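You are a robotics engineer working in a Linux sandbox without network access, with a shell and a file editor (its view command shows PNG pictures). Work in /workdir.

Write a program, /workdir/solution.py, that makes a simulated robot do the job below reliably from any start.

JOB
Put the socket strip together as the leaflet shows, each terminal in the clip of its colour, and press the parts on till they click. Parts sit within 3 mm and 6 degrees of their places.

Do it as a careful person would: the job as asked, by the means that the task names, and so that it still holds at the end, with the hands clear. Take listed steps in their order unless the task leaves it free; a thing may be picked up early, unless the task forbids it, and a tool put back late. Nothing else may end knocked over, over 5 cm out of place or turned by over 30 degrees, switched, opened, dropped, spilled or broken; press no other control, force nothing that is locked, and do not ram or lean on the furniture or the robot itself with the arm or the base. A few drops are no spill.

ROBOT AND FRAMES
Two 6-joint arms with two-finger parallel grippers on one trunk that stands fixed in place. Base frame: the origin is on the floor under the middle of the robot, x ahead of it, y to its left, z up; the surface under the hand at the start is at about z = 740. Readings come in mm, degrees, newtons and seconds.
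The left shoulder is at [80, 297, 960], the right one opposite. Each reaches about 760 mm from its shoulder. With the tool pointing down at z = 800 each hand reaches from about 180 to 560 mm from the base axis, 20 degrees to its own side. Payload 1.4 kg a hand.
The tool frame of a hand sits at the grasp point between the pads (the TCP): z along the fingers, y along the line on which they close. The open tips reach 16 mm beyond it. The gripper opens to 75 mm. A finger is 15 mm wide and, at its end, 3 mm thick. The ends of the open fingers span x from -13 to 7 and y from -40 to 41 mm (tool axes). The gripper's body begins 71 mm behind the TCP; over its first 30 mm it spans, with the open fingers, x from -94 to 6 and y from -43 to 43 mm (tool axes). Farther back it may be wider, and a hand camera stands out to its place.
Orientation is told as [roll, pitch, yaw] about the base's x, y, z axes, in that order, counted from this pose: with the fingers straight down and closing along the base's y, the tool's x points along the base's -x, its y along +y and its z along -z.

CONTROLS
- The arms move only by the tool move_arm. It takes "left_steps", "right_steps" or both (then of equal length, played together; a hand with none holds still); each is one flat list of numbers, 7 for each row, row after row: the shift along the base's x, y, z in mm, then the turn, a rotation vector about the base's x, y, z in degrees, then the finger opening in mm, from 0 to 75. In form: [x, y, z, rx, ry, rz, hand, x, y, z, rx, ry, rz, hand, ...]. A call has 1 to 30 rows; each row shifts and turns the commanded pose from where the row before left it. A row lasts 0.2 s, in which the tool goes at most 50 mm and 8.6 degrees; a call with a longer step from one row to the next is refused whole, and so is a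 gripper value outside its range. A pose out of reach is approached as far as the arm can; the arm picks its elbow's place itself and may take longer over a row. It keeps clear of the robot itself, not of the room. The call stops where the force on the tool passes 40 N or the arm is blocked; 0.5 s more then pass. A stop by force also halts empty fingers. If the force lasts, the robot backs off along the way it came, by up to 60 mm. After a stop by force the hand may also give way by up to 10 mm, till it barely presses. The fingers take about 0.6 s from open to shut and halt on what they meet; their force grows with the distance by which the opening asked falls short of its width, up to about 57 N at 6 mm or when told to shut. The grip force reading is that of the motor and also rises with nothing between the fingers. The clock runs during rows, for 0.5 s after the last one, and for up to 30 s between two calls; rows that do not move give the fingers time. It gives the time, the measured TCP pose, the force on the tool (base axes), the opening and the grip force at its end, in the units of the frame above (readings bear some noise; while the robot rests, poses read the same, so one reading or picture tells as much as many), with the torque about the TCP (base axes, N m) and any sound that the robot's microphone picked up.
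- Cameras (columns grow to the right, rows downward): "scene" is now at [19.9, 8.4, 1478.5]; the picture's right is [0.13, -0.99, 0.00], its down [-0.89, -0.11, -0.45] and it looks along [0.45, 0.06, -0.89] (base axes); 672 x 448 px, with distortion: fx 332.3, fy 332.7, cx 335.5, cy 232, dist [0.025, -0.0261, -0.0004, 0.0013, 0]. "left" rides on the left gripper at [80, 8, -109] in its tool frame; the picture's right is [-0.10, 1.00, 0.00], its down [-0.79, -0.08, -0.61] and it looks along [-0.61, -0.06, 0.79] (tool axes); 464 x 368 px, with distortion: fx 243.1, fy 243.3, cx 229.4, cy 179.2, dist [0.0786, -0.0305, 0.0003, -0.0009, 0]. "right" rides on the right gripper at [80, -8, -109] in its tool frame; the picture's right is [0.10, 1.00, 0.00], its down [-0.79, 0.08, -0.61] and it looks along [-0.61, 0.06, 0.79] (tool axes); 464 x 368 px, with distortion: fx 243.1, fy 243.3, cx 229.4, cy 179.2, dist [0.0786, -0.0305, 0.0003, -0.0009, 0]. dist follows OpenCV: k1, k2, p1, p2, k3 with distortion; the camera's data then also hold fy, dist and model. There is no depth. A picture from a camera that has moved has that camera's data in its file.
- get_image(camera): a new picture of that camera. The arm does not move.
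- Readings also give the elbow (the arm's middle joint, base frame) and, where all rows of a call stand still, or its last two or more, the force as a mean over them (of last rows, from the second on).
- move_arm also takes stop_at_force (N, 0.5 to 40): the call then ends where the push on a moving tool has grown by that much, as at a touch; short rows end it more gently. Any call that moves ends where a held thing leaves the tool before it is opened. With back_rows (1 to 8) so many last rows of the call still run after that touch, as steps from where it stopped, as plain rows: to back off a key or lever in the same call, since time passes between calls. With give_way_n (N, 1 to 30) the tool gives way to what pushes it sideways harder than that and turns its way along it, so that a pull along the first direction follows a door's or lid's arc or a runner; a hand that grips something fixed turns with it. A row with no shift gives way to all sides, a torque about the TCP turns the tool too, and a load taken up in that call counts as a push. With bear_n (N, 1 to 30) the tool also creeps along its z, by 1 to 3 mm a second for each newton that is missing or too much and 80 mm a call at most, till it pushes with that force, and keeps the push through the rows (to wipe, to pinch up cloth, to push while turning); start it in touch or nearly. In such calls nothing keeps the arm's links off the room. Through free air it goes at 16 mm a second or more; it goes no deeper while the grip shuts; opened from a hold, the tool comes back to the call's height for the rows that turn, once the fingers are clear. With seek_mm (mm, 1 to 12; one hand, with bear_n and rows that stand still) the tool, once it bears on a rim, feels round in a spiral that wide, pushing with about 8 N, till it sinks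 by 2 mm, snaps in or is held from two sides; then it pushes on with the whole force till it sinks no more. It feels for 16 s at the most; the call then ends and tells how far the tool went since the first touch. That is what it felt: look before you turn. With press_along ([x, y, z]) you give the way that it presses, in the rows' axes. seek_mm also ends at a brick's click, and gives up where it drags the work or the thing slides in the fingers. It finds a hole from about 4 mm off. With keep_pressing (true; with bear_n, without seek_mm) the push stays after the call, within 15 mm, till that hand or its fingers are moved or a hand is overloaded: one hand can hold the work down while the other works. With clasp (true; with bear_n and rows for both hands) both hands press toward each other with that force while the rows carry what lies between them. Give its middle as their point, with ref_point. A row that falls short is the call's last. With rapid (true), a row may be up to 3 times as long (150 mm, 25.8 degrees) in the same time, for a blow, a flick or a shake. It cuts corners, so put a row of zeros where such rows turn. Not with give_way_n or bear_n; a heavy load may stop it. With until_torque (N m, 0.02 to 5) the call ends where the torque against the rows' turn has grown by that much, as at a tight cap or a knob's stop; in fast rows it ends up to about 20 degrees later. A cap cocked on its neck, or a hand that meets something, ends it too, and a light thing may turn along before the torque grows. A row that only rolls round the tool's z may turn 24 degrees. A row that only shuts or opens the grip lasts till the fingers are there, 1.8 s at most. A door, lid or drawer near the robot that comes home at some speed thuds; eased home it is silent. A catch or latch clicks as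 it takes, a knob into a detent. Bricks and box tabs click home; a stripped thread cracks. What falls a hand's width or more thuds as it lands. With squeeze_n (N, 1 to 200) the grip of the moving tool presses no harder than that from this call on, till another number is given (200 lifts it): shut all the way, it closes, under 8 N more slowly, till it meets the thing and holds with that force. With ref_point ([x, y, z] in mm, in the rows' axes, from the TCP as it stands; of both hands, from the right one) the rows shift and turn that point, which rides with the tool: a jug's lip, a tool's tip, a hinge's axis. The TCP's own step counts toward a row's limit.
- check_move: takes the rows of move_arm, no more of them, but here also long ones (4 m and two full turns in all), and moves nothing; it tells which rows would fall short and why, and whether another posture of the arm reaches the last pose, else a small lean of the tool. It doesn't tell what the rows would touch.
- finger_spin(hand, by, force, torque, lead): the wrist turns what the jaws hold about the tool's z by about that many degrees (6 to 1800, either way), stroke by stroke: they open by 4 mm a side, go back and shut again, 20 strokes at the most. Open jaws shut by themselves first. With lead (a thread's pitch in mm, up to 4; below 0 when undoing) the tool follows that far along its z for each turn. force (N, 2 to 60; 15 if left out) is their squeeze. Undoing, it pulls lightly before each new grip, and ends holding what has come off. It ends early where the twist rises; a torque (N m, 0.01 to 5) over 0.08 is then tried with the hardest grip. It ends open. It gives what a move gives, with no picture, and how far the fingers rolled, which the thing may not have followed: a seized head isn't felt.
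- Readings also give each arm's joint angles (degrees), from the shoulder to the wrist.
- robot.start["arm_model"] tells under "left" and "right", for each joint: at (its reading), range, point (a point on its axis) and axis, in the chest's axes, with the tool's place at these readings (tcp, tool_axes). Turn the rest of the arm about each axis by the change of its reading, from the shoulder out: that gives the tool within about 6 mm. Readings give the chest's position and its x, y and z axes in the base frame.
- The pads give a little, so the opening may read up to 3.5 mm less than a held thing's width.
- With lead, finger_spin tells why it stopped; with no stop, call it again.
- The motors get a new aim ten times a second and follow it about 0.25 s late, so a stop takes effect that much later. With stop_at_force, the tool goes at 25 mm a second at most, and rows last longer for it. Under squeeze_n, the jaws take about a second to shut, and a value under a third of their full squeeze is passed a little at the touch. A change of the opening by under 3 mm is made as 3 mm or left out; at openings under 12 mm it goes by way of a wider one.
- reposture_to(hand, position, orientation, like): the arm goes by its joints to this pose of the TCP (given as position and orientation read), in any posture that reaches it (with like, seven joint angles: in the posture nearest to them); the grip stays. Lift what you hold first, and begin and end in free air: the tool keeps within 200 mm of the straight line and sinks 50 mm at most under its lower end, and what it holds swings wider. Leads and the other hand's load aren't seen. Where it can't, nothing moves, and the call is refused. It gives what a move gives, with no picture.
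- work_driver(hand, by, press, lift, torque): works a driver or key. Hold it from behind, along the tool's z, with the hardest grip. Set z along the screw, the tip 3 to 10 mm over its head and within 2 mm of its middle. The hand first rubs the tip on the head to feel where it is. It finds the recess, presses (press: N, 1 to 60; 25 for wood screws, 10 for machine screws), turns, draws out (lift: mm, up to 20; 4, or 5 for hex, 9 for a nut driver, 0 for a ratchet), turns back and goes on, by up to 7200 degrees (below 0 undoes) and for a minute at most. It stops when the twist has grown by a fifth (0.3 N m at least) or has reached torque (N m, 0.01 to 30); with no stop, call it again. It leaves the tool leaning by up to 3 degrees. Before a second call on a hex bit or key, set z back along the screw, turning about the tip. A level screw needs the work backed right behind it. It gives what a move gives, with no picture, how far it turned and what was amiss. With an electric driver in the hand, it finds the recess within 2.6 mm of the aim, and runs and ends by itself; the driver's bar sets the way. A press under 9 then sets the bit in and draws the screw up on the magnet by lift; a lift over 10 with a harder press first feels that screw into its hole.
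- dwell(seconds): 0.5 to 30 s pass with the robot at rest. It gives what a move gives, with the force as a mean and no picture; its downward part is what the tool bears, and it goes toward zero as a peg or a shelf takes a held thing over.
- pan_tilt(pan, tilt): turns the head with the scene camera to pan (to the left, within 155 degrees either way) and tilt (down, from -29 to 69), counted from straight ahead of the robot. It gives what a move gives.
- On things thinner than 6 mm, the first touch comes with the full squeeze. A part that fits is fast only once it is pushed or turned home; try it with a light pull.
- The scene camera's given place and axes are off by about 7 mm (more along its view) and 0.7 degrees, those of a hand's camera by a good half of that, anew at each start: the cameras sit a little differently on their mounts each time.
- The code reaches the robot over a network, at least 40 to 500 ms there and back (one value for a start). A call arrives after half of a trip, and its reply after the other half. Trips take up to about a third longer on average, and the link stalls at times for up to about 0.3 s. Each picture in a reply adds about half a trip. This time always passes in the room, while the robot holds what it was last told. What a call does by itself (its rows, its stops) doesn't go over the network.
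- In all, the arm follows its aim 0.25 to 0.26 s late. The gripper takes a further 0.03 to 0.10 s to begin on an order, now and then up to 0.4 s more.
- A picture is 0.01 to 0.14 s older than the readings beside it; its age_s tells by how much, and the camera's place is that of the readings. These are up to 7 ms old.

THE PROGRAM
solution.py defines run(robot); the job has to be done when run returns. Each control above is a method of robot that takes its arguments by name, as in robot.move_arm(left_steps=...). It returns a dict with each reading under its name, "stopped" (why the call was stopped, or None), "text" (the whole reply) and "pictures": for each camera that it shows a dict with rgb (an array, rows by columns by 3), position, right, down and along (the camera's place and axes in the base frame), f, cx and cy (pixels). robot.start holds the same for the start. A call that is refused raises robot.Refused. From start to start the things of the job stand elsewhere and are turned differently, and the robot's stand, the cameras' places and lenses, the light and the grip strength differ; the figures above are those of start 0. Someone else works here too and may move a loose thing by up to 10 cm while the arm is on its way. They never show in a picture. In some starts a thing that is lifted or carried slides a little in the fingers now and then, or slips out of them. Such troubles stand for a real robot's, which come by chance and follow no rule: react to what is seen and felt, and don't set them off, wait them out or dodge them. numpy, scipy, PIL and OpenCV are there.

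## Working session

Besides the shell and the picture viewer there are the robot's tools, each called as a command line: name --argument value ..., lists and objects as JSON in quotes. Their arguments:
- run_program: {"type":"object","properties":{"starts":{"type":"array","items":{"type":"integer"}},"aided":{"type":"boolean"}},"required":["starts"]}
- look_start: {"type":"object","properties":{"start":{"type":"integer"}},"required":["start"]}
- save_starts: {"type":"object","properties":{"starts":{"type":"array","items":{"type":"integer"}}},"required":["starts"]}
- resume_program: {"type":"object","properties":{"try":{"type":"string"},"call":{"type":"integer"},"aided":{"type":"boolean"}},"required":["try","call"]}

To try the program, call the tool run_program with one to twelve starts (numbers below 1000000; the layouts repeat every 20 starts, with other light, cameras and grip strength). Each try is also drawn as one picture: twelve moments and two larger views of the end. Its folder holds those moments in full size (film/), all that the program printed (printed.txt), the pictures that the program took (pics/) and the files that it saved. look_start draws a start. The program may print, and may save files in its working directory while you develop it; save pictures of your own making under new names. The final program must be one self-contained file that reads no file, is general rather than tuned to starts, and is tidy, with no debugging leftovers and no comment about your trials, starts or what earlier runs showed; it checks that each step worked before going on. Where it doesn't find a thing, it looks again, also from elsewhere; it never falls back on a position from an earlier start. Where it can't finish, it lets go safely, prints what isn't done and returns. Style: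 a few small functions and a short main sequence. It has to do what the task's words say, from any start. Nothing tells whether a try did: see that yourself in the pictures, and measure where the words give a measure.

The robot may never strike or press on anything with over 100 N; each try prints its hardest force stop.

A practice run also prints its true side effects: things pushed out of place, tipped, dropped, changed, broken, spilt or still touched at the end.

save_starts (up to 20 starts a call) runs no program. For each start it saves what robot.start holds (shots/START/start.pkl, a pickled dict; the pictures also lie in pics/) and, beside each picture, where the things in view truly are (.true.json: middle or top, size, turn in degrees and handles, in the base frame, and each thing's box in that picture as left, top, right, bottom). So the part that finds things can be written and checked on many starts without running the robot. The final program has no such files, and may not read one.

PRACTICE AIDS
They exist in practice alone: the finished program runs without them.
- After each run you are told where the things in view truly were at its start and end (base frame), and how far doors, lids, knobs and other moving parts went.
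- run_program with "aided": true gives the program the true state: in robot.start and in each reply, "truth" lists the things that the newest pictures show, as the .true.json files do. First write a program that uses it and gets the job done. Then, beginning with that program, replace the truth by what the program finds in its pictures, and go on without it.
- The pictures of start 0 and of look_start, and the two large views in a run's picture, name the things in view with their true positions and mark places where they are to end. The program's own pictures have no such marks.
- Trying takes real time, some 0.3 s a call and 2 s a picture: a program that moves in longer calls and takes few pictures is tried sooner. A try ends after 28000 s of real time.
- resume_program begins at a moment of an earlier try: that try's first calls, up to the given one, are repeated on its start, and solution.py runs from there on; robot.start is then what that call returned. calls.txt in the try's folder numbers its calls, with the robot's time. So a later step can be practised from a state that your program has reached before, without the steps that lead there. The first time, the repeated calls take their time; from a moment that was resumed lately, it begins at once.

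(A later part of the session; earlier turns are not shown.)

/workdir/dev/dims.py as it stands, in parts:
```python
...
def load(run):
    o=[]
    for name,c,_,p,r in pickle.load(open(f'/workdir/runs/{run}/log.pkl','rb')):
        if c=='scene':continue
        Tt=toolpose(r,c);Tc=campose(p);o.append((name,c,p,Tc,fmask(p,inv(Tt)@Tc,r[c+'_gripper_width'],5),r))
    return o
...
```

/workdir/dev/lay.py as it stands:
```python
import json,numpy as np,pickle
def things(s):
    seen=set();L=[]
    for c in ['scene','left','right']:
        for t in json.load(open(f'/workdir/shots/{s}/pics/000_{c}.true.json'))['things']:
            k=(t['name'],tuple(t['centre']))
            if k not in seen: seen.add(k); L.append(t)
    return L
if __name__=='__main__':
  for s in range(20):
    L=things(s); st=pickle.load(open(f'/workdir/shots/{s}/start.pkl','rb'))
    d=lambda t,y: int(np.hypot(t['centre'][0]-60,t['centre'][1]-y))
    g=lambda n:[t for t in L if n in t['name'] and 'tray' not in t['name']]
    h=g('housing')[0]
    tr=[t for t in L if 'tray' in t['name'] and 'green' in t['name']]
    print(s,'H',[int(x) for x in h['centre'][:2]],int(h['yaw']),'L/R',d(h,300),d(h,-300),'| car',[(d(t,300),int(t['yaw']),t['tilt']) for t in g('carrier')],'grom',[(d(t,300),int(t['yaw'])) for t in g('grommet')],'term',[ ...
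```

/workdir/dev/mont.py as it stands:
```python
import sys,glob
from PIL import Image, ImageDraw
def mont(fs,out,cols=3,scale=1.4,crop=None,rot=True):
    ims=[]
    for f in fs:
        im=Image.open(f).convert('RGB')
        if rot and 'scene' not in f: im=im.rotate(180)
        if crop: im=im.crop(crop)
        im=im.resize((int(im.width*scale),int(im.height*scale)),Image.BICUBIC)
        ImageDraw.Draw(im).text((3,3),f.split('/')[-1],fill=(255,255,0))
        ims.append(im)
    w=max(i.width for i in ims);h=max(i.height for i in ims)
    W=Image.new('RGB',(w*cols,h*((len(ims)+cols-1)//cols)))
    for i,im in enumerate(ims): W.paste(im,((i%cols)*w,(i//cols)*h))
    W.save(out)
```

View /workdir/start0/pics/000_scene.png

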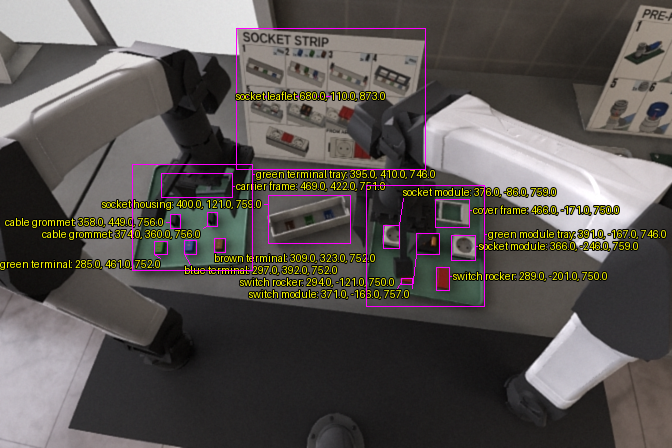

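```bash
cd /workdir/dev; python lay.py; ls ../runs/*/pics | head -120; python - <<'E'
import json
print(json.dumps(json.load(open('/workdir/shots/0/pics/000_scene.true.json'))['things'][:16]))
E
```

```text
0 H [400, 121] -65 L/R 384 541 | car [(426, -80, 0)] grom [(333, -80), (319, -80)] term [-80, -80, -80] | mod [(381, -93), (310, -93), (338, -93)] rock [-93, -93] cov [(426, -93, 0)] [296.7, 263.0, 960.6] [265.8, -54.4, 960.5] [7.3, 63.3]
1 H [427, 192] -81 L/R 382 613 | car [(485, -81, 0)] grom [(397, -81), (373, -81)] term [-81, -81, -81] | mod [(448, -84), (389, -84), (412, -84)] rock [-84, -84] cov [(501, -84, 0)] [290.2, 270.9, 960.5] [270.2, -18.8, 961.3] [11.1, 58.2]
2 H [464, 19] -86 L/R 492 514 | car [(496, 58, 0)] grom [(401, -101), (385, -101)] term [-101, -101, -101] | mod [(428, -93), (408, -93), (411, -93)] rock [-93, -93] cov [(490, 92, 0)] [249.5, 106.0, 1019.5] [263.8, -460.2, 998.4] [4.9, 58.0]
3 H [503, 50] -59 L/R 508 564 | car [(525, -88, 0)] grom [(423, -88), (422, -88)] term [-88, -88, -88] | mod [(439, -99), (393, -99), (408, -99)] rock [-99, -99] cov [(500, -99, 0)] [306.7, 126.7, 961.5] [315.9, -103.5, 961.1] [7.8, 59.7]
4 H [459, 174] -64 L/R 418 619 | car [(520, -84, 0)] grom [(435, -84), (407, -84)] term [-84, -84, -84] | mod [(467, -90), (404, -90), (429, -90)] rock [-90, -90] cov [(517, -90, 0)] [296.4, 263.0, 997.4] [302.2, -391.5, 957.1] [17.6, 54.9]
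5 H [431, -7] -76 L/R 481 472 | car [(464, -89, 0)] grom [(364, -89), (359, -89)] term [-89, -89, -89] | mod [(344, -76), (379, -76), (353, -76)] rock [-76, -76] cov [(446, -76, 0)] [301.1, 147.1, 962.0] [301.3, -142.1, 961.1] [4.6, 62.1]
6 H [475, -51] -76 L/R 543 483 | car [(521, -94, 0)] grom [(416, -94), (421, -94)] term [-94, -94, -94] | mod [(405, -84), (432, -84), (411, -84)] rock [-84, -84] cov [(505, -84, 0)] [280.3, 440.8, 1014.3] [302.8, -134.5, 1012.5] [-12.7, 61.8]
7 H [437, 85] -95 L/R 433 538 | car [(456, -83, 0)] grom [(329, -85), (319, -85)] term [-85, -85, -85] | mod [(350, -83), (330, -83), (330, -83)] rock [-83, -83] cov [(425, -83, 0)] [320.7, 232.9, 993.1] [265.8, -43.7, 999.0] [14.5, 62.7]
8 H [462, 78] -112 L/R 459 551 | car [(500, -91, 0)] grom [(411, -91), (389, -91)] term [-91, -91, -91] | mod [(432, -88), (398, -88), (407, -88)] rock [-88, -88] cov [(500, -88, 0)] [349.2, 182.5, 960.8] [313.7, -106.4, 985.9] [7.9, 53.2]
9 H [441, 126] -91 L/R 418 571 | car [(398, -76, 0)] grom [(293, -88), (270, -88)] term [-88, -88, -88] | mod [(383, -92), (306, -92), (337, -92)] rock [-92, -92] cov [(423, -92, 0)] [327.4, 220.6, 960.8] [269.0, -14.1, 961.3] [19.1, 64.9]
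10 H [432, 169] -79 L/R 394 598 | car [(448, -88, 0)] grom [(368, -88), (335, -88)] term [-88, -88, -88] | mod [(401, -93), (325, -93), (356, -93)] rock [-93, -93] cov [(441, -93, 0)] [293.1, 266.5, 991.2] [265.0, -51.5, 1003.4] [18.4, 63.2]
11 H [528, 155] -99 L/R 489 652 | car [(572, -76, 0)] grom [(471, -76), (467, -76)] term [-76, -76, -76] | mod [(551, -89), (496, -89), (519, -89)] rock [-89, -89] cov [(591, -88, 0)] [213.8, 513.5, 999.7] [297.1, -402.1, 958.3] [18.7, 48.3]
12 H [471, 168] -122 L/R 431 622 | car [(515, -99, 0)] grom [(448, -99), (401, -99)] term [-99, -99, -99] | mod [(497, -100), (403, -100), (445, -100)] rock [-100, -100] cov [(525, -100, 0)] [288.3, 269.2, 1010.4] [302.3, -390.3, 957.8] [10.9, 60.4]
13 H [366, 173] -127 L/R 331 563 | car [(457, -89, 0)] grom [(384, -89), (343, -89)] term [-89, -89, -89] | mod [(404, -89), (341, -89), (366, -89)] rock [-89, -89] cov [(454, -89, 0)] [293.0, 267.1, 984.0] [267.0, -1.1, 983.0] [18.1, 59.5]
14 H [360, 55] -93 L/R 387 464 | car [(428, -89, 0)] grom [(330, -89), (323, -89)] term [-89, -89, -89] | mod [(354, -92), (297, -92), (317, -92)] rock [-92, -92] cov [(406, -92, 0)] [328.7, 222.4, 988.4] [260.8, -71.8, 984.3] [9.5, 62.9]
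15 H [472, 41] -61 L/R 486 534 | car [(503, 79, 0)] grom [(396, -88), (390, -88)] term [-88, -88, -88] | mod [(425, -87), (406, -87), (408, -87)] rock [-87, -87] cov [(501, -87, 0)] [304.8, 130.1, 961.1] [274.1, -445.2, 957.5] [11.1, 47.8]
16 H [372, 61] -96 L/R 393 477 | car [(391, -85, 0)] grom [(289, -85), (291, -85)] term [-85, -85, -85] | mod [(369, -93), (320, -93), (336, -93)] rock [-93, -93] cov [(427, -93, 0)] [352.4, 177.6, 960.8] [320.6, -87.4, 961.0] [8.6, 62.9]
17 H [412, 53] -74 L/R 430 498 | car [(438, -100, 0)] grom [(355, -100), (327, -100)] term [-100, -100, -100] | mod [(412, -95), (362, -95), (379, -95)] rock [-95, -95] cov [(470, -95, 0)] [326.9, 224.1, 959.5] [312.1, -113.1, 989.5] [5.9, 61.6]
18 H [493, 108] -98 L/R 473 594 | car [(530, -89, 0)] grom [(443, -89), (418, -89)] term [-89, -89, -89] | mod [(456, -89), (402, -89), (422, -89)] rock [-89, -89] cov [(512, -89, 0)] [315.8, 272.2, 1012.8] [291.9, -411.8, 958.0] [19.7, 60.8]
19 H [436, 167] -114 L/R 398 599 | car [(469, -93, 0)] grom [(402, -93), (355, -93)] term [-93, -93, -93] | mod [(429, -96), (348, -96), (382, -96)] rock [-96, -96] cov [(466, -96, 0)] [280.7, 278.9, 960.4] [270.2, -28.7, 961.3] [21.5, 62.5]
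../runs/002_start0/pics:
000_left.json
000_left.png
000_right.json
000_right.png
000_scene.json
000_scene.png
004_scene.json
004_scene.png
006_left.json
006_left.png
008_left.json
008_left.png
011_left.json
011_left.png
013_left.json
013_left.png
015_left.json
015_left.png
018_left.json
018_left.png
020_left.json
020_left.png
022_left.json
022_left.png

../runs/003_start0/pics:
000_left.json
000_left.png
000_right.json
000_right.png
000_scene.json
000_scene.png
005_left.json
005_left.png
007_left.json
007_left.png
009_left.json
009_left.png
011_left.json
011_left.png
014_left.json
014_left.png
016_left.json
016_left.png
020_left.json
020_left.png
022_left.json
022_left.png
024_left.json
024_left.png
027_left.json
027_left.png
029_left.json
029_left.png
032_left.json
032_left.png
035_left.json
035_left.png
038_left.json
038_left.png
040_left.json
040_left.png
042_left.json
042_left.png
045_left.json
045_left.png
047_left.json
047_left.png
052_right.json
052_right.png
054_right.json
054_right.png
056_right.json
056_right.png
059_right.json
059_right.png
062_right.json
062_right.png
064_right.json
064_right.png

../runs/004_start0/pics:
000_left.json
000_left.png
000_right.json
000_right.png
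000_scene.json
000_scene.png
005_left.json
005_left.png
007_left.json
007_left.png
009_left.json
009_left.png
012_left.json
012_left.png
014_left.json
014_left.png
017_left.json
017_left.png
020_left.json
020_left.png
023_left.json
023_left.png
025_left.json
025_left.png
027_left.json
027_left.png
030_left.json
030_left.png
032_left.json
032_left.png
036_left.json
036_left.png
038_left.json
038_left.png
040_left.json
040_left.png
043_left.json
[{"name": "socket housing", "centre": [400.0, 121.0, 759.0], "size": [190.0, 59.0, 38.0], "yaw": -65.0, "tilt": 0, "foot_top_z": [740.0, 778.0], "box": [268, 195, 350, 243]}, {"name": "cable grommet", "centre": [358.0, 449.0, 756.0], "size": [12.0, 26.0, 24.0], "yaw": -80.0, "tilt": 0, "foot_top_z": [744.0, 768.0], "box": [170, 214, 180, 228]}, {"name": "cable grommet", "centre": [374.0, 360.0, 756.0], "size": [12.0, 26.0, 24.0], "yaw": -80.0, "tilt": 0, "foot_top_z": [744.0, 768.0], "box": [207, 212, 217, 226]}, {"name": "brown terminal", "centre": [309.0, 323.0, 752.0], "size": [18.0, 28.0, 17.0], "yaw": -80.0, "tilt": 0, "foot_top_z": [744.0, 761.0], "box": [214, 238, 225, 252]}, {"name": "green terminal", "centre": [285.0, 461.0, 752.0], "size": [18.0, 28.0, 17.0], "yaw": -80.0, "tilt": 0, "foot_top_z": [744.0, 761.0], "box": [154, 241, 167, 254]}, {"name": "blue terminal", "centre": [297.0, 392.0, 752.0], "size": [18.0, 28.0, 17.0], "yaw": -80.0, "tilt": 0, "foot_top_z": [744.0, 761.0], "box": [184, 240, 196, 254]}, {"name": "carrier frame", "centre": [469.0, 422.0, 751.0], "size": [190.0, 59.0, 14.0], "yaw": -80.0, "tilt": 0, "foot_top_z": [744.0, 758.0], "box": [161, 173, 232, 197]}, {"name": "socket module", "centre": [376.0, -86.0, 759.0], "size": [48.0, 48.0, 30.0], "yaw": -93.0, "tilt": 0, "foot_top_z": [744.0, 774.0], "box":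 [383, 225, 399, 248]}, {"name": "socket module", "centre": [366.0, -246.0, 759.0], "size": [48.0, 48.0, 30.0], "yaw": -93.0, "tilt": 0, "foot_top_z": [744.0, 774.0], "box": [451, 235, 475, 260]}, {"name": "switch module", "centre": [371.0, -166.0, 757.0], "size": [48.0, 48.0, 27.0], "yaw": -93.0, "tilt": 0, "foot_top_z": [744.0, 771.0], "box": [416, 233, 439, 254]}, {"name": "switch rocker", "centre": [294.0, -121.0, 750.0], "size": [23.0, 47.0, 12.0], "yaw": -93.0, "tilt": 0, "foot_top_z": [744.0, 756.0], "box": [401, 278, 412, 284]}, {"name": "switch rocker", "centre": [289.0, -201.0, 750.0], "size": [23.0, 47.0, 12.0], "yaw": -93.0, "tilt": 0, "foot_top_z": [744.0, 756.0], "box": [436, 267, 449, 290]}, {"name": "cover frame", "centre": [466.0, -171.0, 750.0], "size": [190.0, 59.0, 12.0], "yaw": -93.0, "tilt": 0, "foot_top_z": [744.0, 756.0], "box": [435, 199, 469, 227]}, {"name": "green module tray", "centre": [391.0, -167.0, 746.0], "size": [260.0, 300.0, 13.0], "yaw": -93.0, "tilt": 0, "foot_top_z": [740.0, 753.0], "box": [366, 185, 484, 306]}, {"name": "green terminal tray", "centre": [395.0, 410.0, 746.0], "size": [260.0, 300.0, 13.0], "yaw": -80.0, "tilt": 0, "foot_top_z": [740.0, 753.0], "box": [132, 164, 252, 270]}, {"name": "socket leaflet", "centre": [680.0, 110.0, 873.0], "size": [420.0, 193.0, 265.0], "yaw": -90.0, "tilt": 0, "foot_top_z": [740.0, 1005.0], "box": [236, 28, 425, 169]}]
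```

```bash
cd /workdir/dev; python - <<'E'
from mont import mont
import glob
f=sorted(glob.glob('../runs/003_start0/pics/0[0-9][1-9]_*.png')+glob.glob('../runs/003_start0/pics/0[1-9]0_*.png'))
print(len(f))
mont([f[i] for i in (0,2,4,6,8,10,12,14,16,18,20,22)],'../pics/m0.png',4,1.0)
f=sorted(glob.glob('../runs/004_start0/pics/0[0-9][1-9]_*.png')+glob.glob('../runs/004_start0/pics/0[1-9]0_*.png'))
print(len(f))
mont([f[i] for i in (0,2,4,6,8,10,12,14,16,18,20,22)],'../pics/m1.png',4,1.0)
E
```

```text
24
18Traceback (most recent call last):
  File "<stdin>", line 8, in <module>
IndexError: list index out of range
```

View /workdir/pics/m0.png

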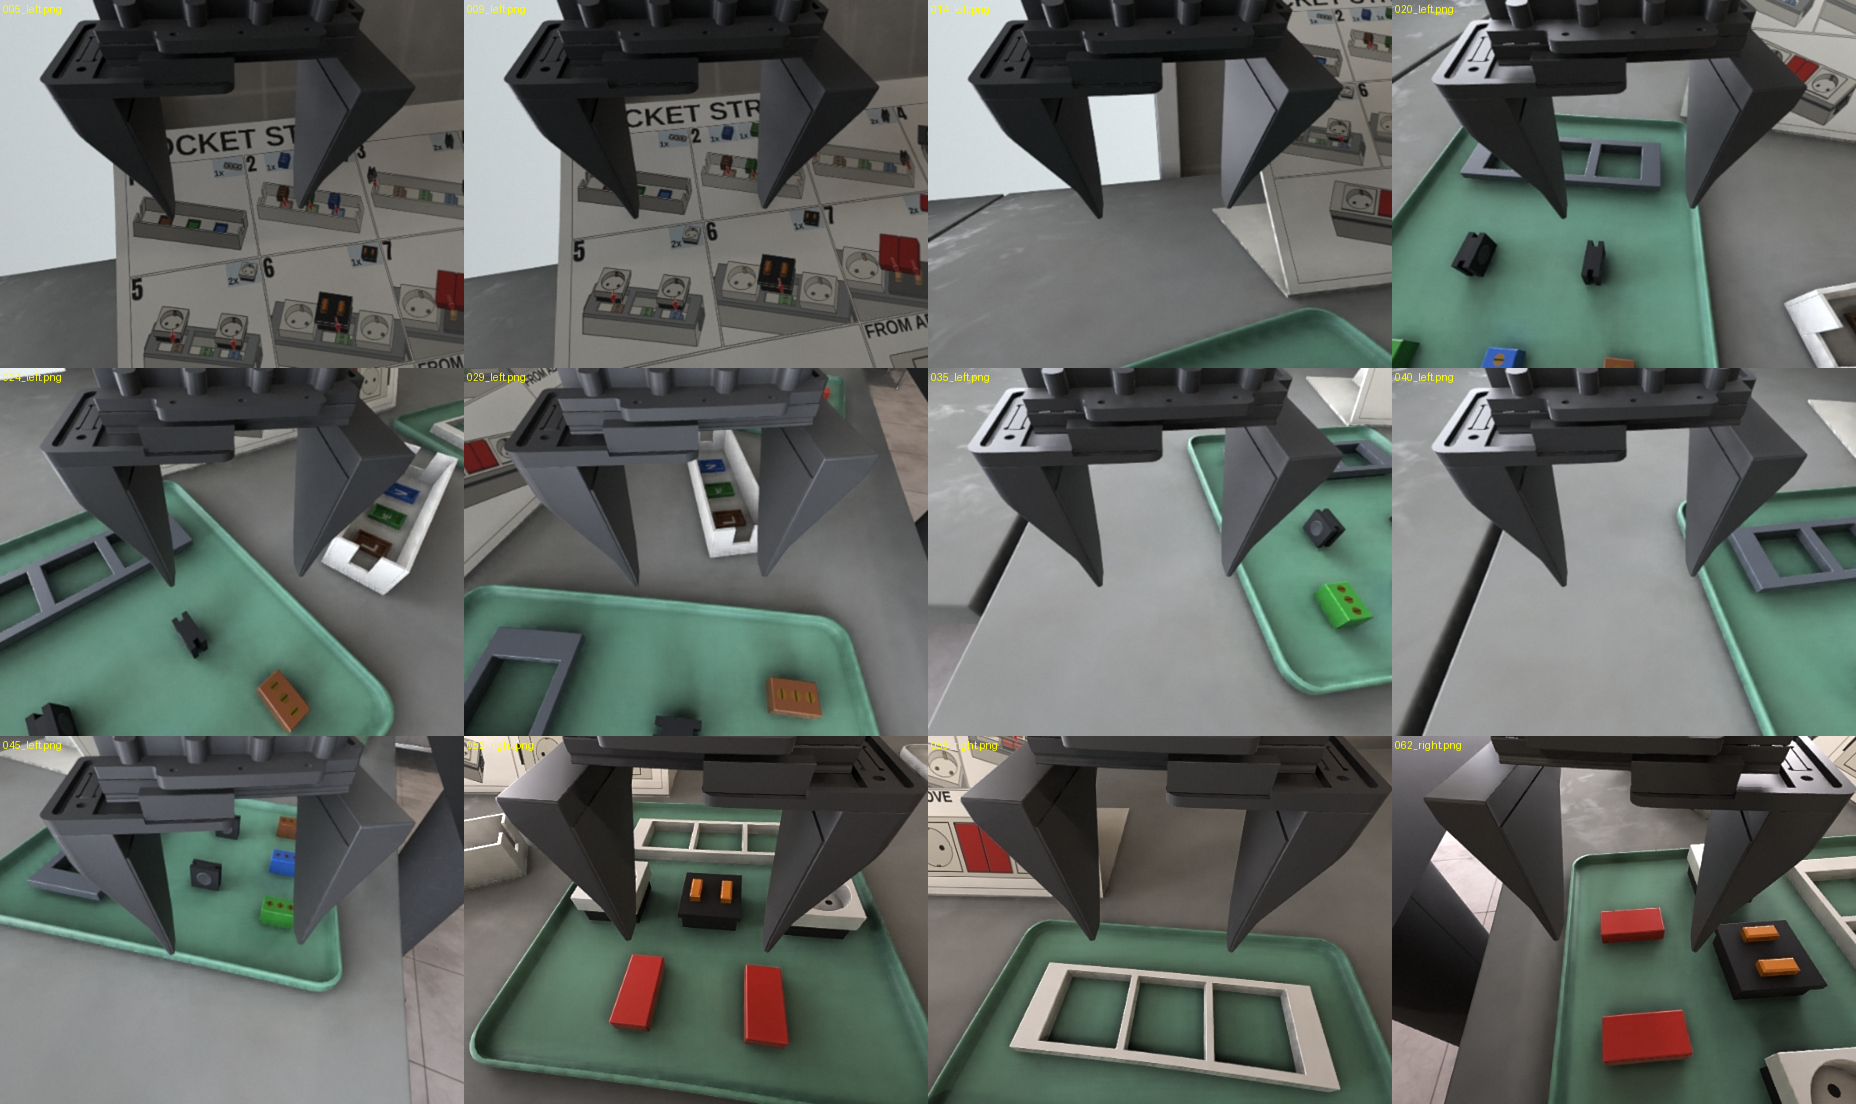

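View /workdir/pics/m1.png

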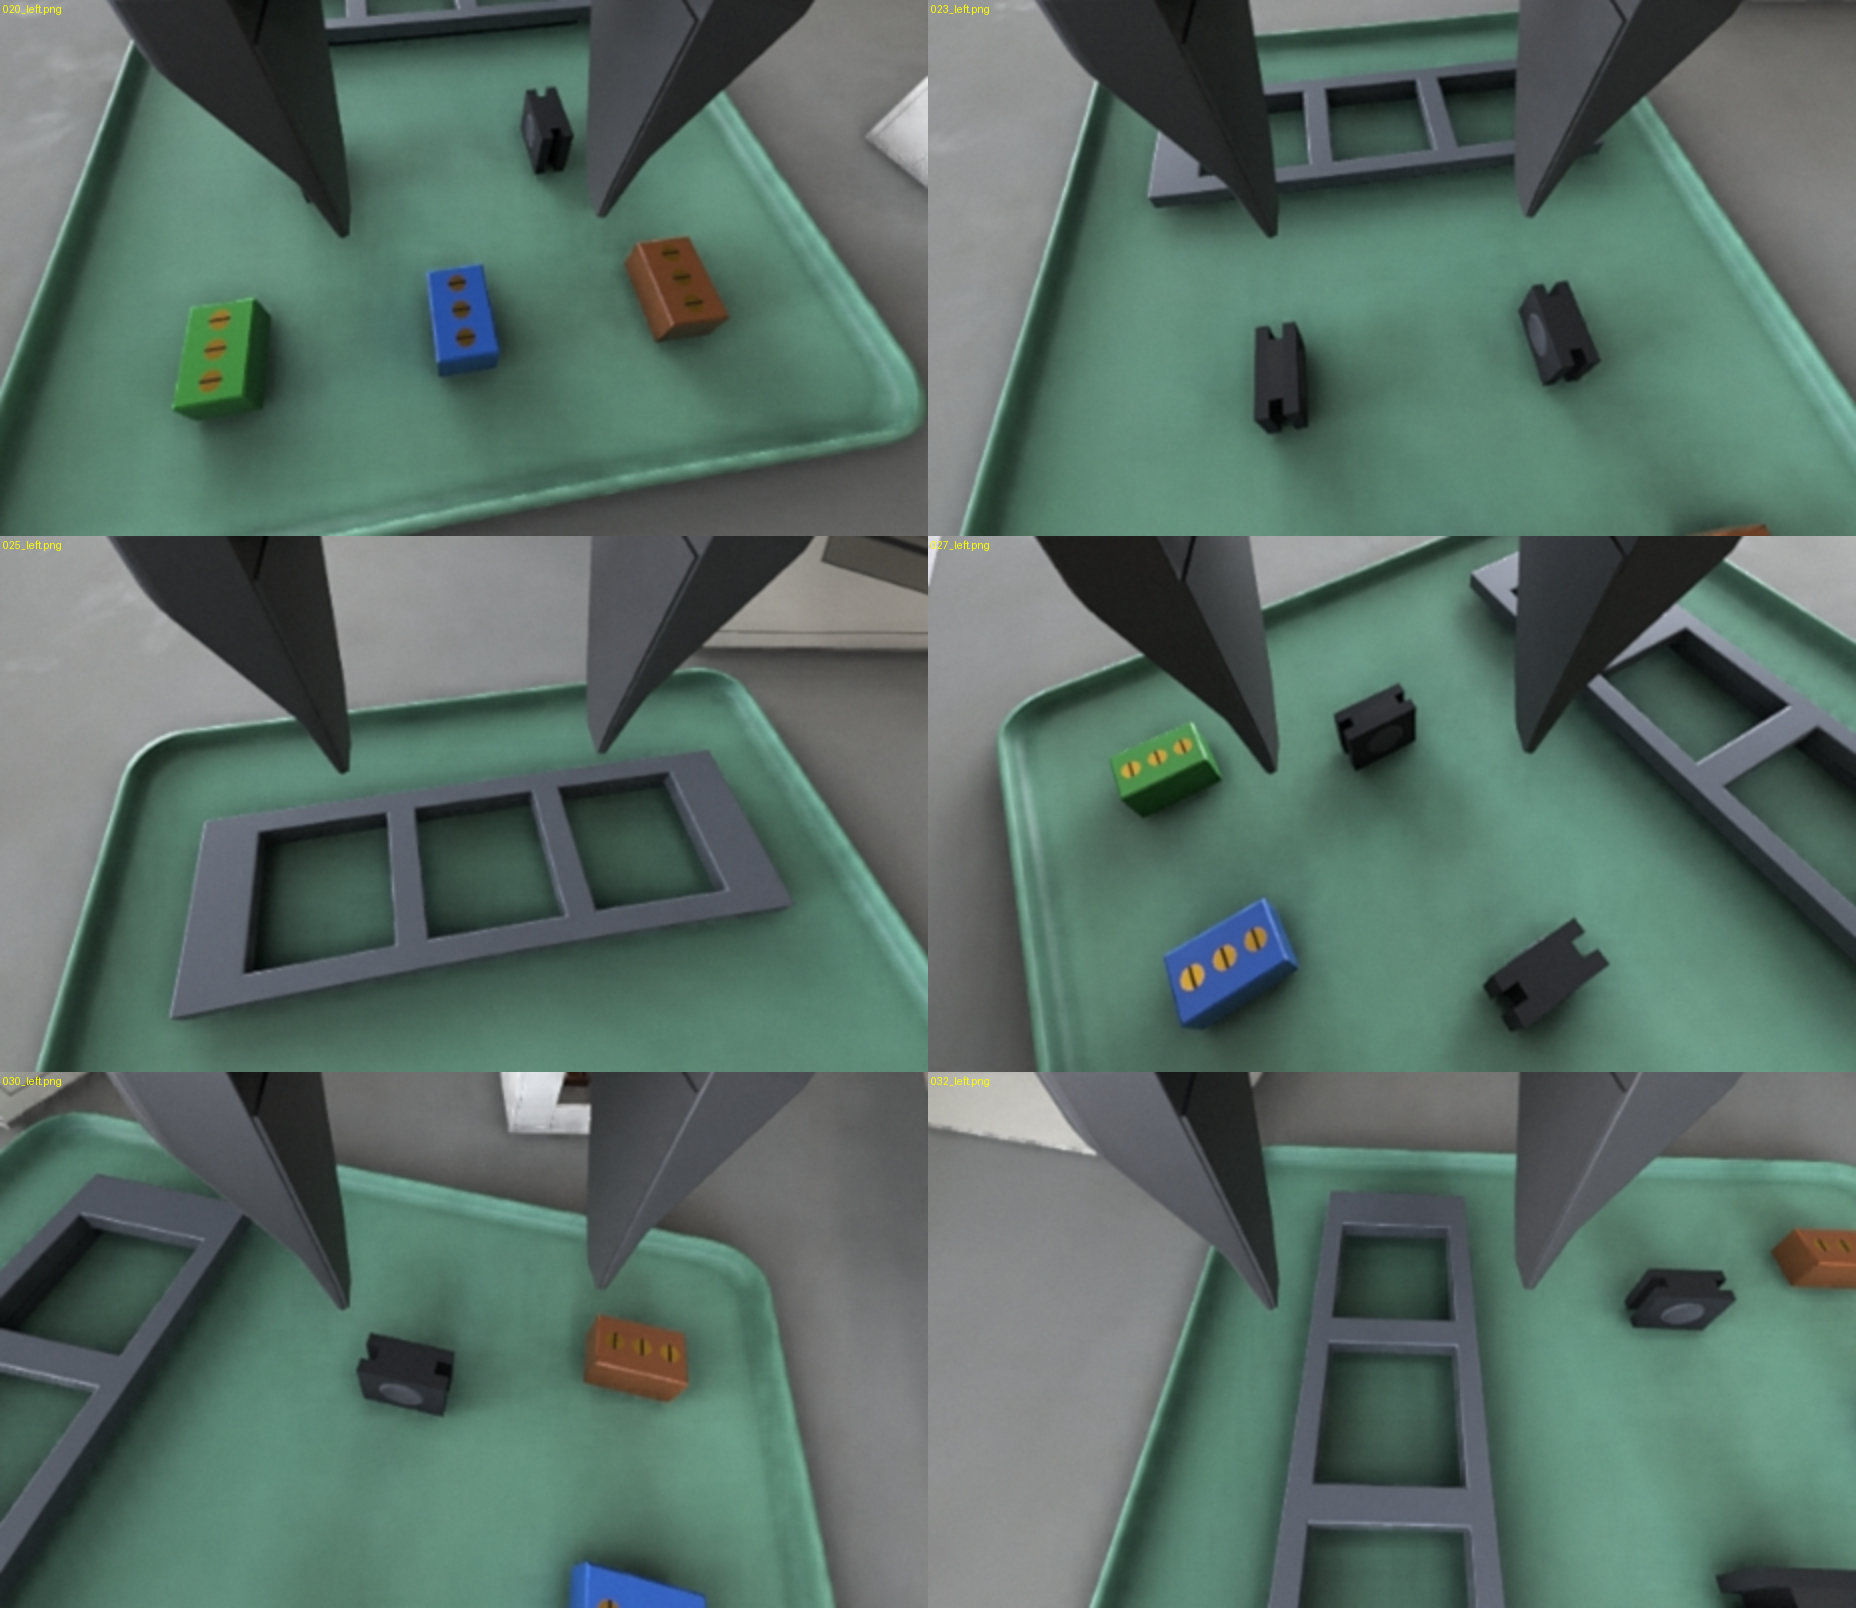

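```bash
cd /workdir/dev; python - <<'E'
from mont import mont
import glob
f=sorted(glob.glob('../runs/004_start0/pics/0[0-9][1-9]_*.png')+glob.glob('../runs/004_start0/pics/0[1-9]0_*.png'))
mont([f[i] for i in (0,1,2,3,4,5,12,13,14,15,16,17)],'../pics/m1.png',4,1.0)
E
python - <<'E'
import pickle
st=pickle.load(open('/workdir/shots/0/start.pkl','rb'))
print(st['text'][:3000]); print(st['arm_model']['left']); print({k:v for k,v in st['pictures']['left'].items() if k!='rgb'}); print(list(st))
E
```

```text
time: 0.0
left_position: [296.7, 263.0, 960.6]
left_orientation: [0.5, -0.1, -0.2]
left_wrist_force: [-0.8, -0.3, -0.1]
left_wrist_torque: [0.02, -0.02, -0.03]
left_gripper_width: 74.9
left_finger_force: 0.0
left_joint angles: [7.9, 2.5, 0.0, 106.4, 71.0, 90.5, 7.7]
left_elbow: [90.9, 296.1, 1224.0]
right_position: [265.8, -54.4, 960.5]
right_orientation: [-0.1, -0.1, 1.0]
right_wrist_force: [-0.1, -0.2, 0.0]
right_wrist_torque: [0.01, 0.02, -0.02]
right_gripper_width: 74.9
right_finger_force: 0.0
right_joint angles: [44.7, 17.4, 0.0, 88.9, 73.7, 90.2, 43.7]
right_elbow: [130.1, -230.0, 1212.2]
chest position: [-0.1, -0.1, 959.9]
chest axes: [[1.0, 0.0, 0.0], [0.0, 1.0, 0.0], [0.0, 0.0, 1.0]]
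head pan, tilt: [7.3, 63.3]
{'at': [7.89, 2.55, 0.0, 106.42, 71.02, 90.53, 7.65], 'range': [[-148.0, 173.0], [-88.0, 118.0], [0.0, 0.0], [2.0, 175.0], [-88.0, 88.0], [2.0, 178.0], [-118.0, 118.0]], 'point': [[60.0, 300.0, -40.9], [79.8, 297.2, 0.0], [79.8, 297.2, 0.0], [91.4, 295.6, 263.7], [340.2, 261.1, 240.8], [379.4, 255.7, 166.8], [340.3, 261.5, 131.5]], 'axis': [[0.0, 0.0, -1.0], [0.1373, 0.9905, 0.0], [0.0, 0.0, 0.0], [0.1373, 0.9905, 0.0], [0.1373, 0.9905, 0.0], [0.9905, -0.1373, 0.0001], [-0.0014, -0.0092, 1.0]], 'slides': [False, False, False, False, False, False, False], 'tcp': [296.5, 262.9, 0.5], 'tool_axes': [[-1.0, 0.0042, -0.0013], [0.0042, 1.0, 0.0092], [0.0014, 0.0092, -1.0]]}
{'position': array([ 217. ,  270.4, 1069.9]), 'right': array([0.1009, 0.9949, 0.0075]), 'down': array([ 0.7858, -0.0842,  0.6127]), 'along': array([ 0.6101, -0.056 , -0.7903]), 'f': 243.1, 'cx': 229.4, 'cy': 179.2, 'fy': 243.3, 'dist': array([ 0.0786, -0.0305,  0.0003, -0.0009,  0.    ]), 'model': 'radial', 'age_s': 0.02}
['stopped', 'text', 'time', 'left_position', 'left_orientation', 'left_wrist_force', 'left_wrist_torque', 'left_gripper_width', 'left_finger_force', 'left_joint angles', 'left_elbow', 'right_position', 'right_orientation', 'right_wrist_force', 'right_wrist_torque', 'right_gripper_width', 'right_finger_force', 'right_joint angles', 'right_elbow', 'chest position', 'chest axes', 'head pan, tilt', 'pictures', 'arm_model']
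```

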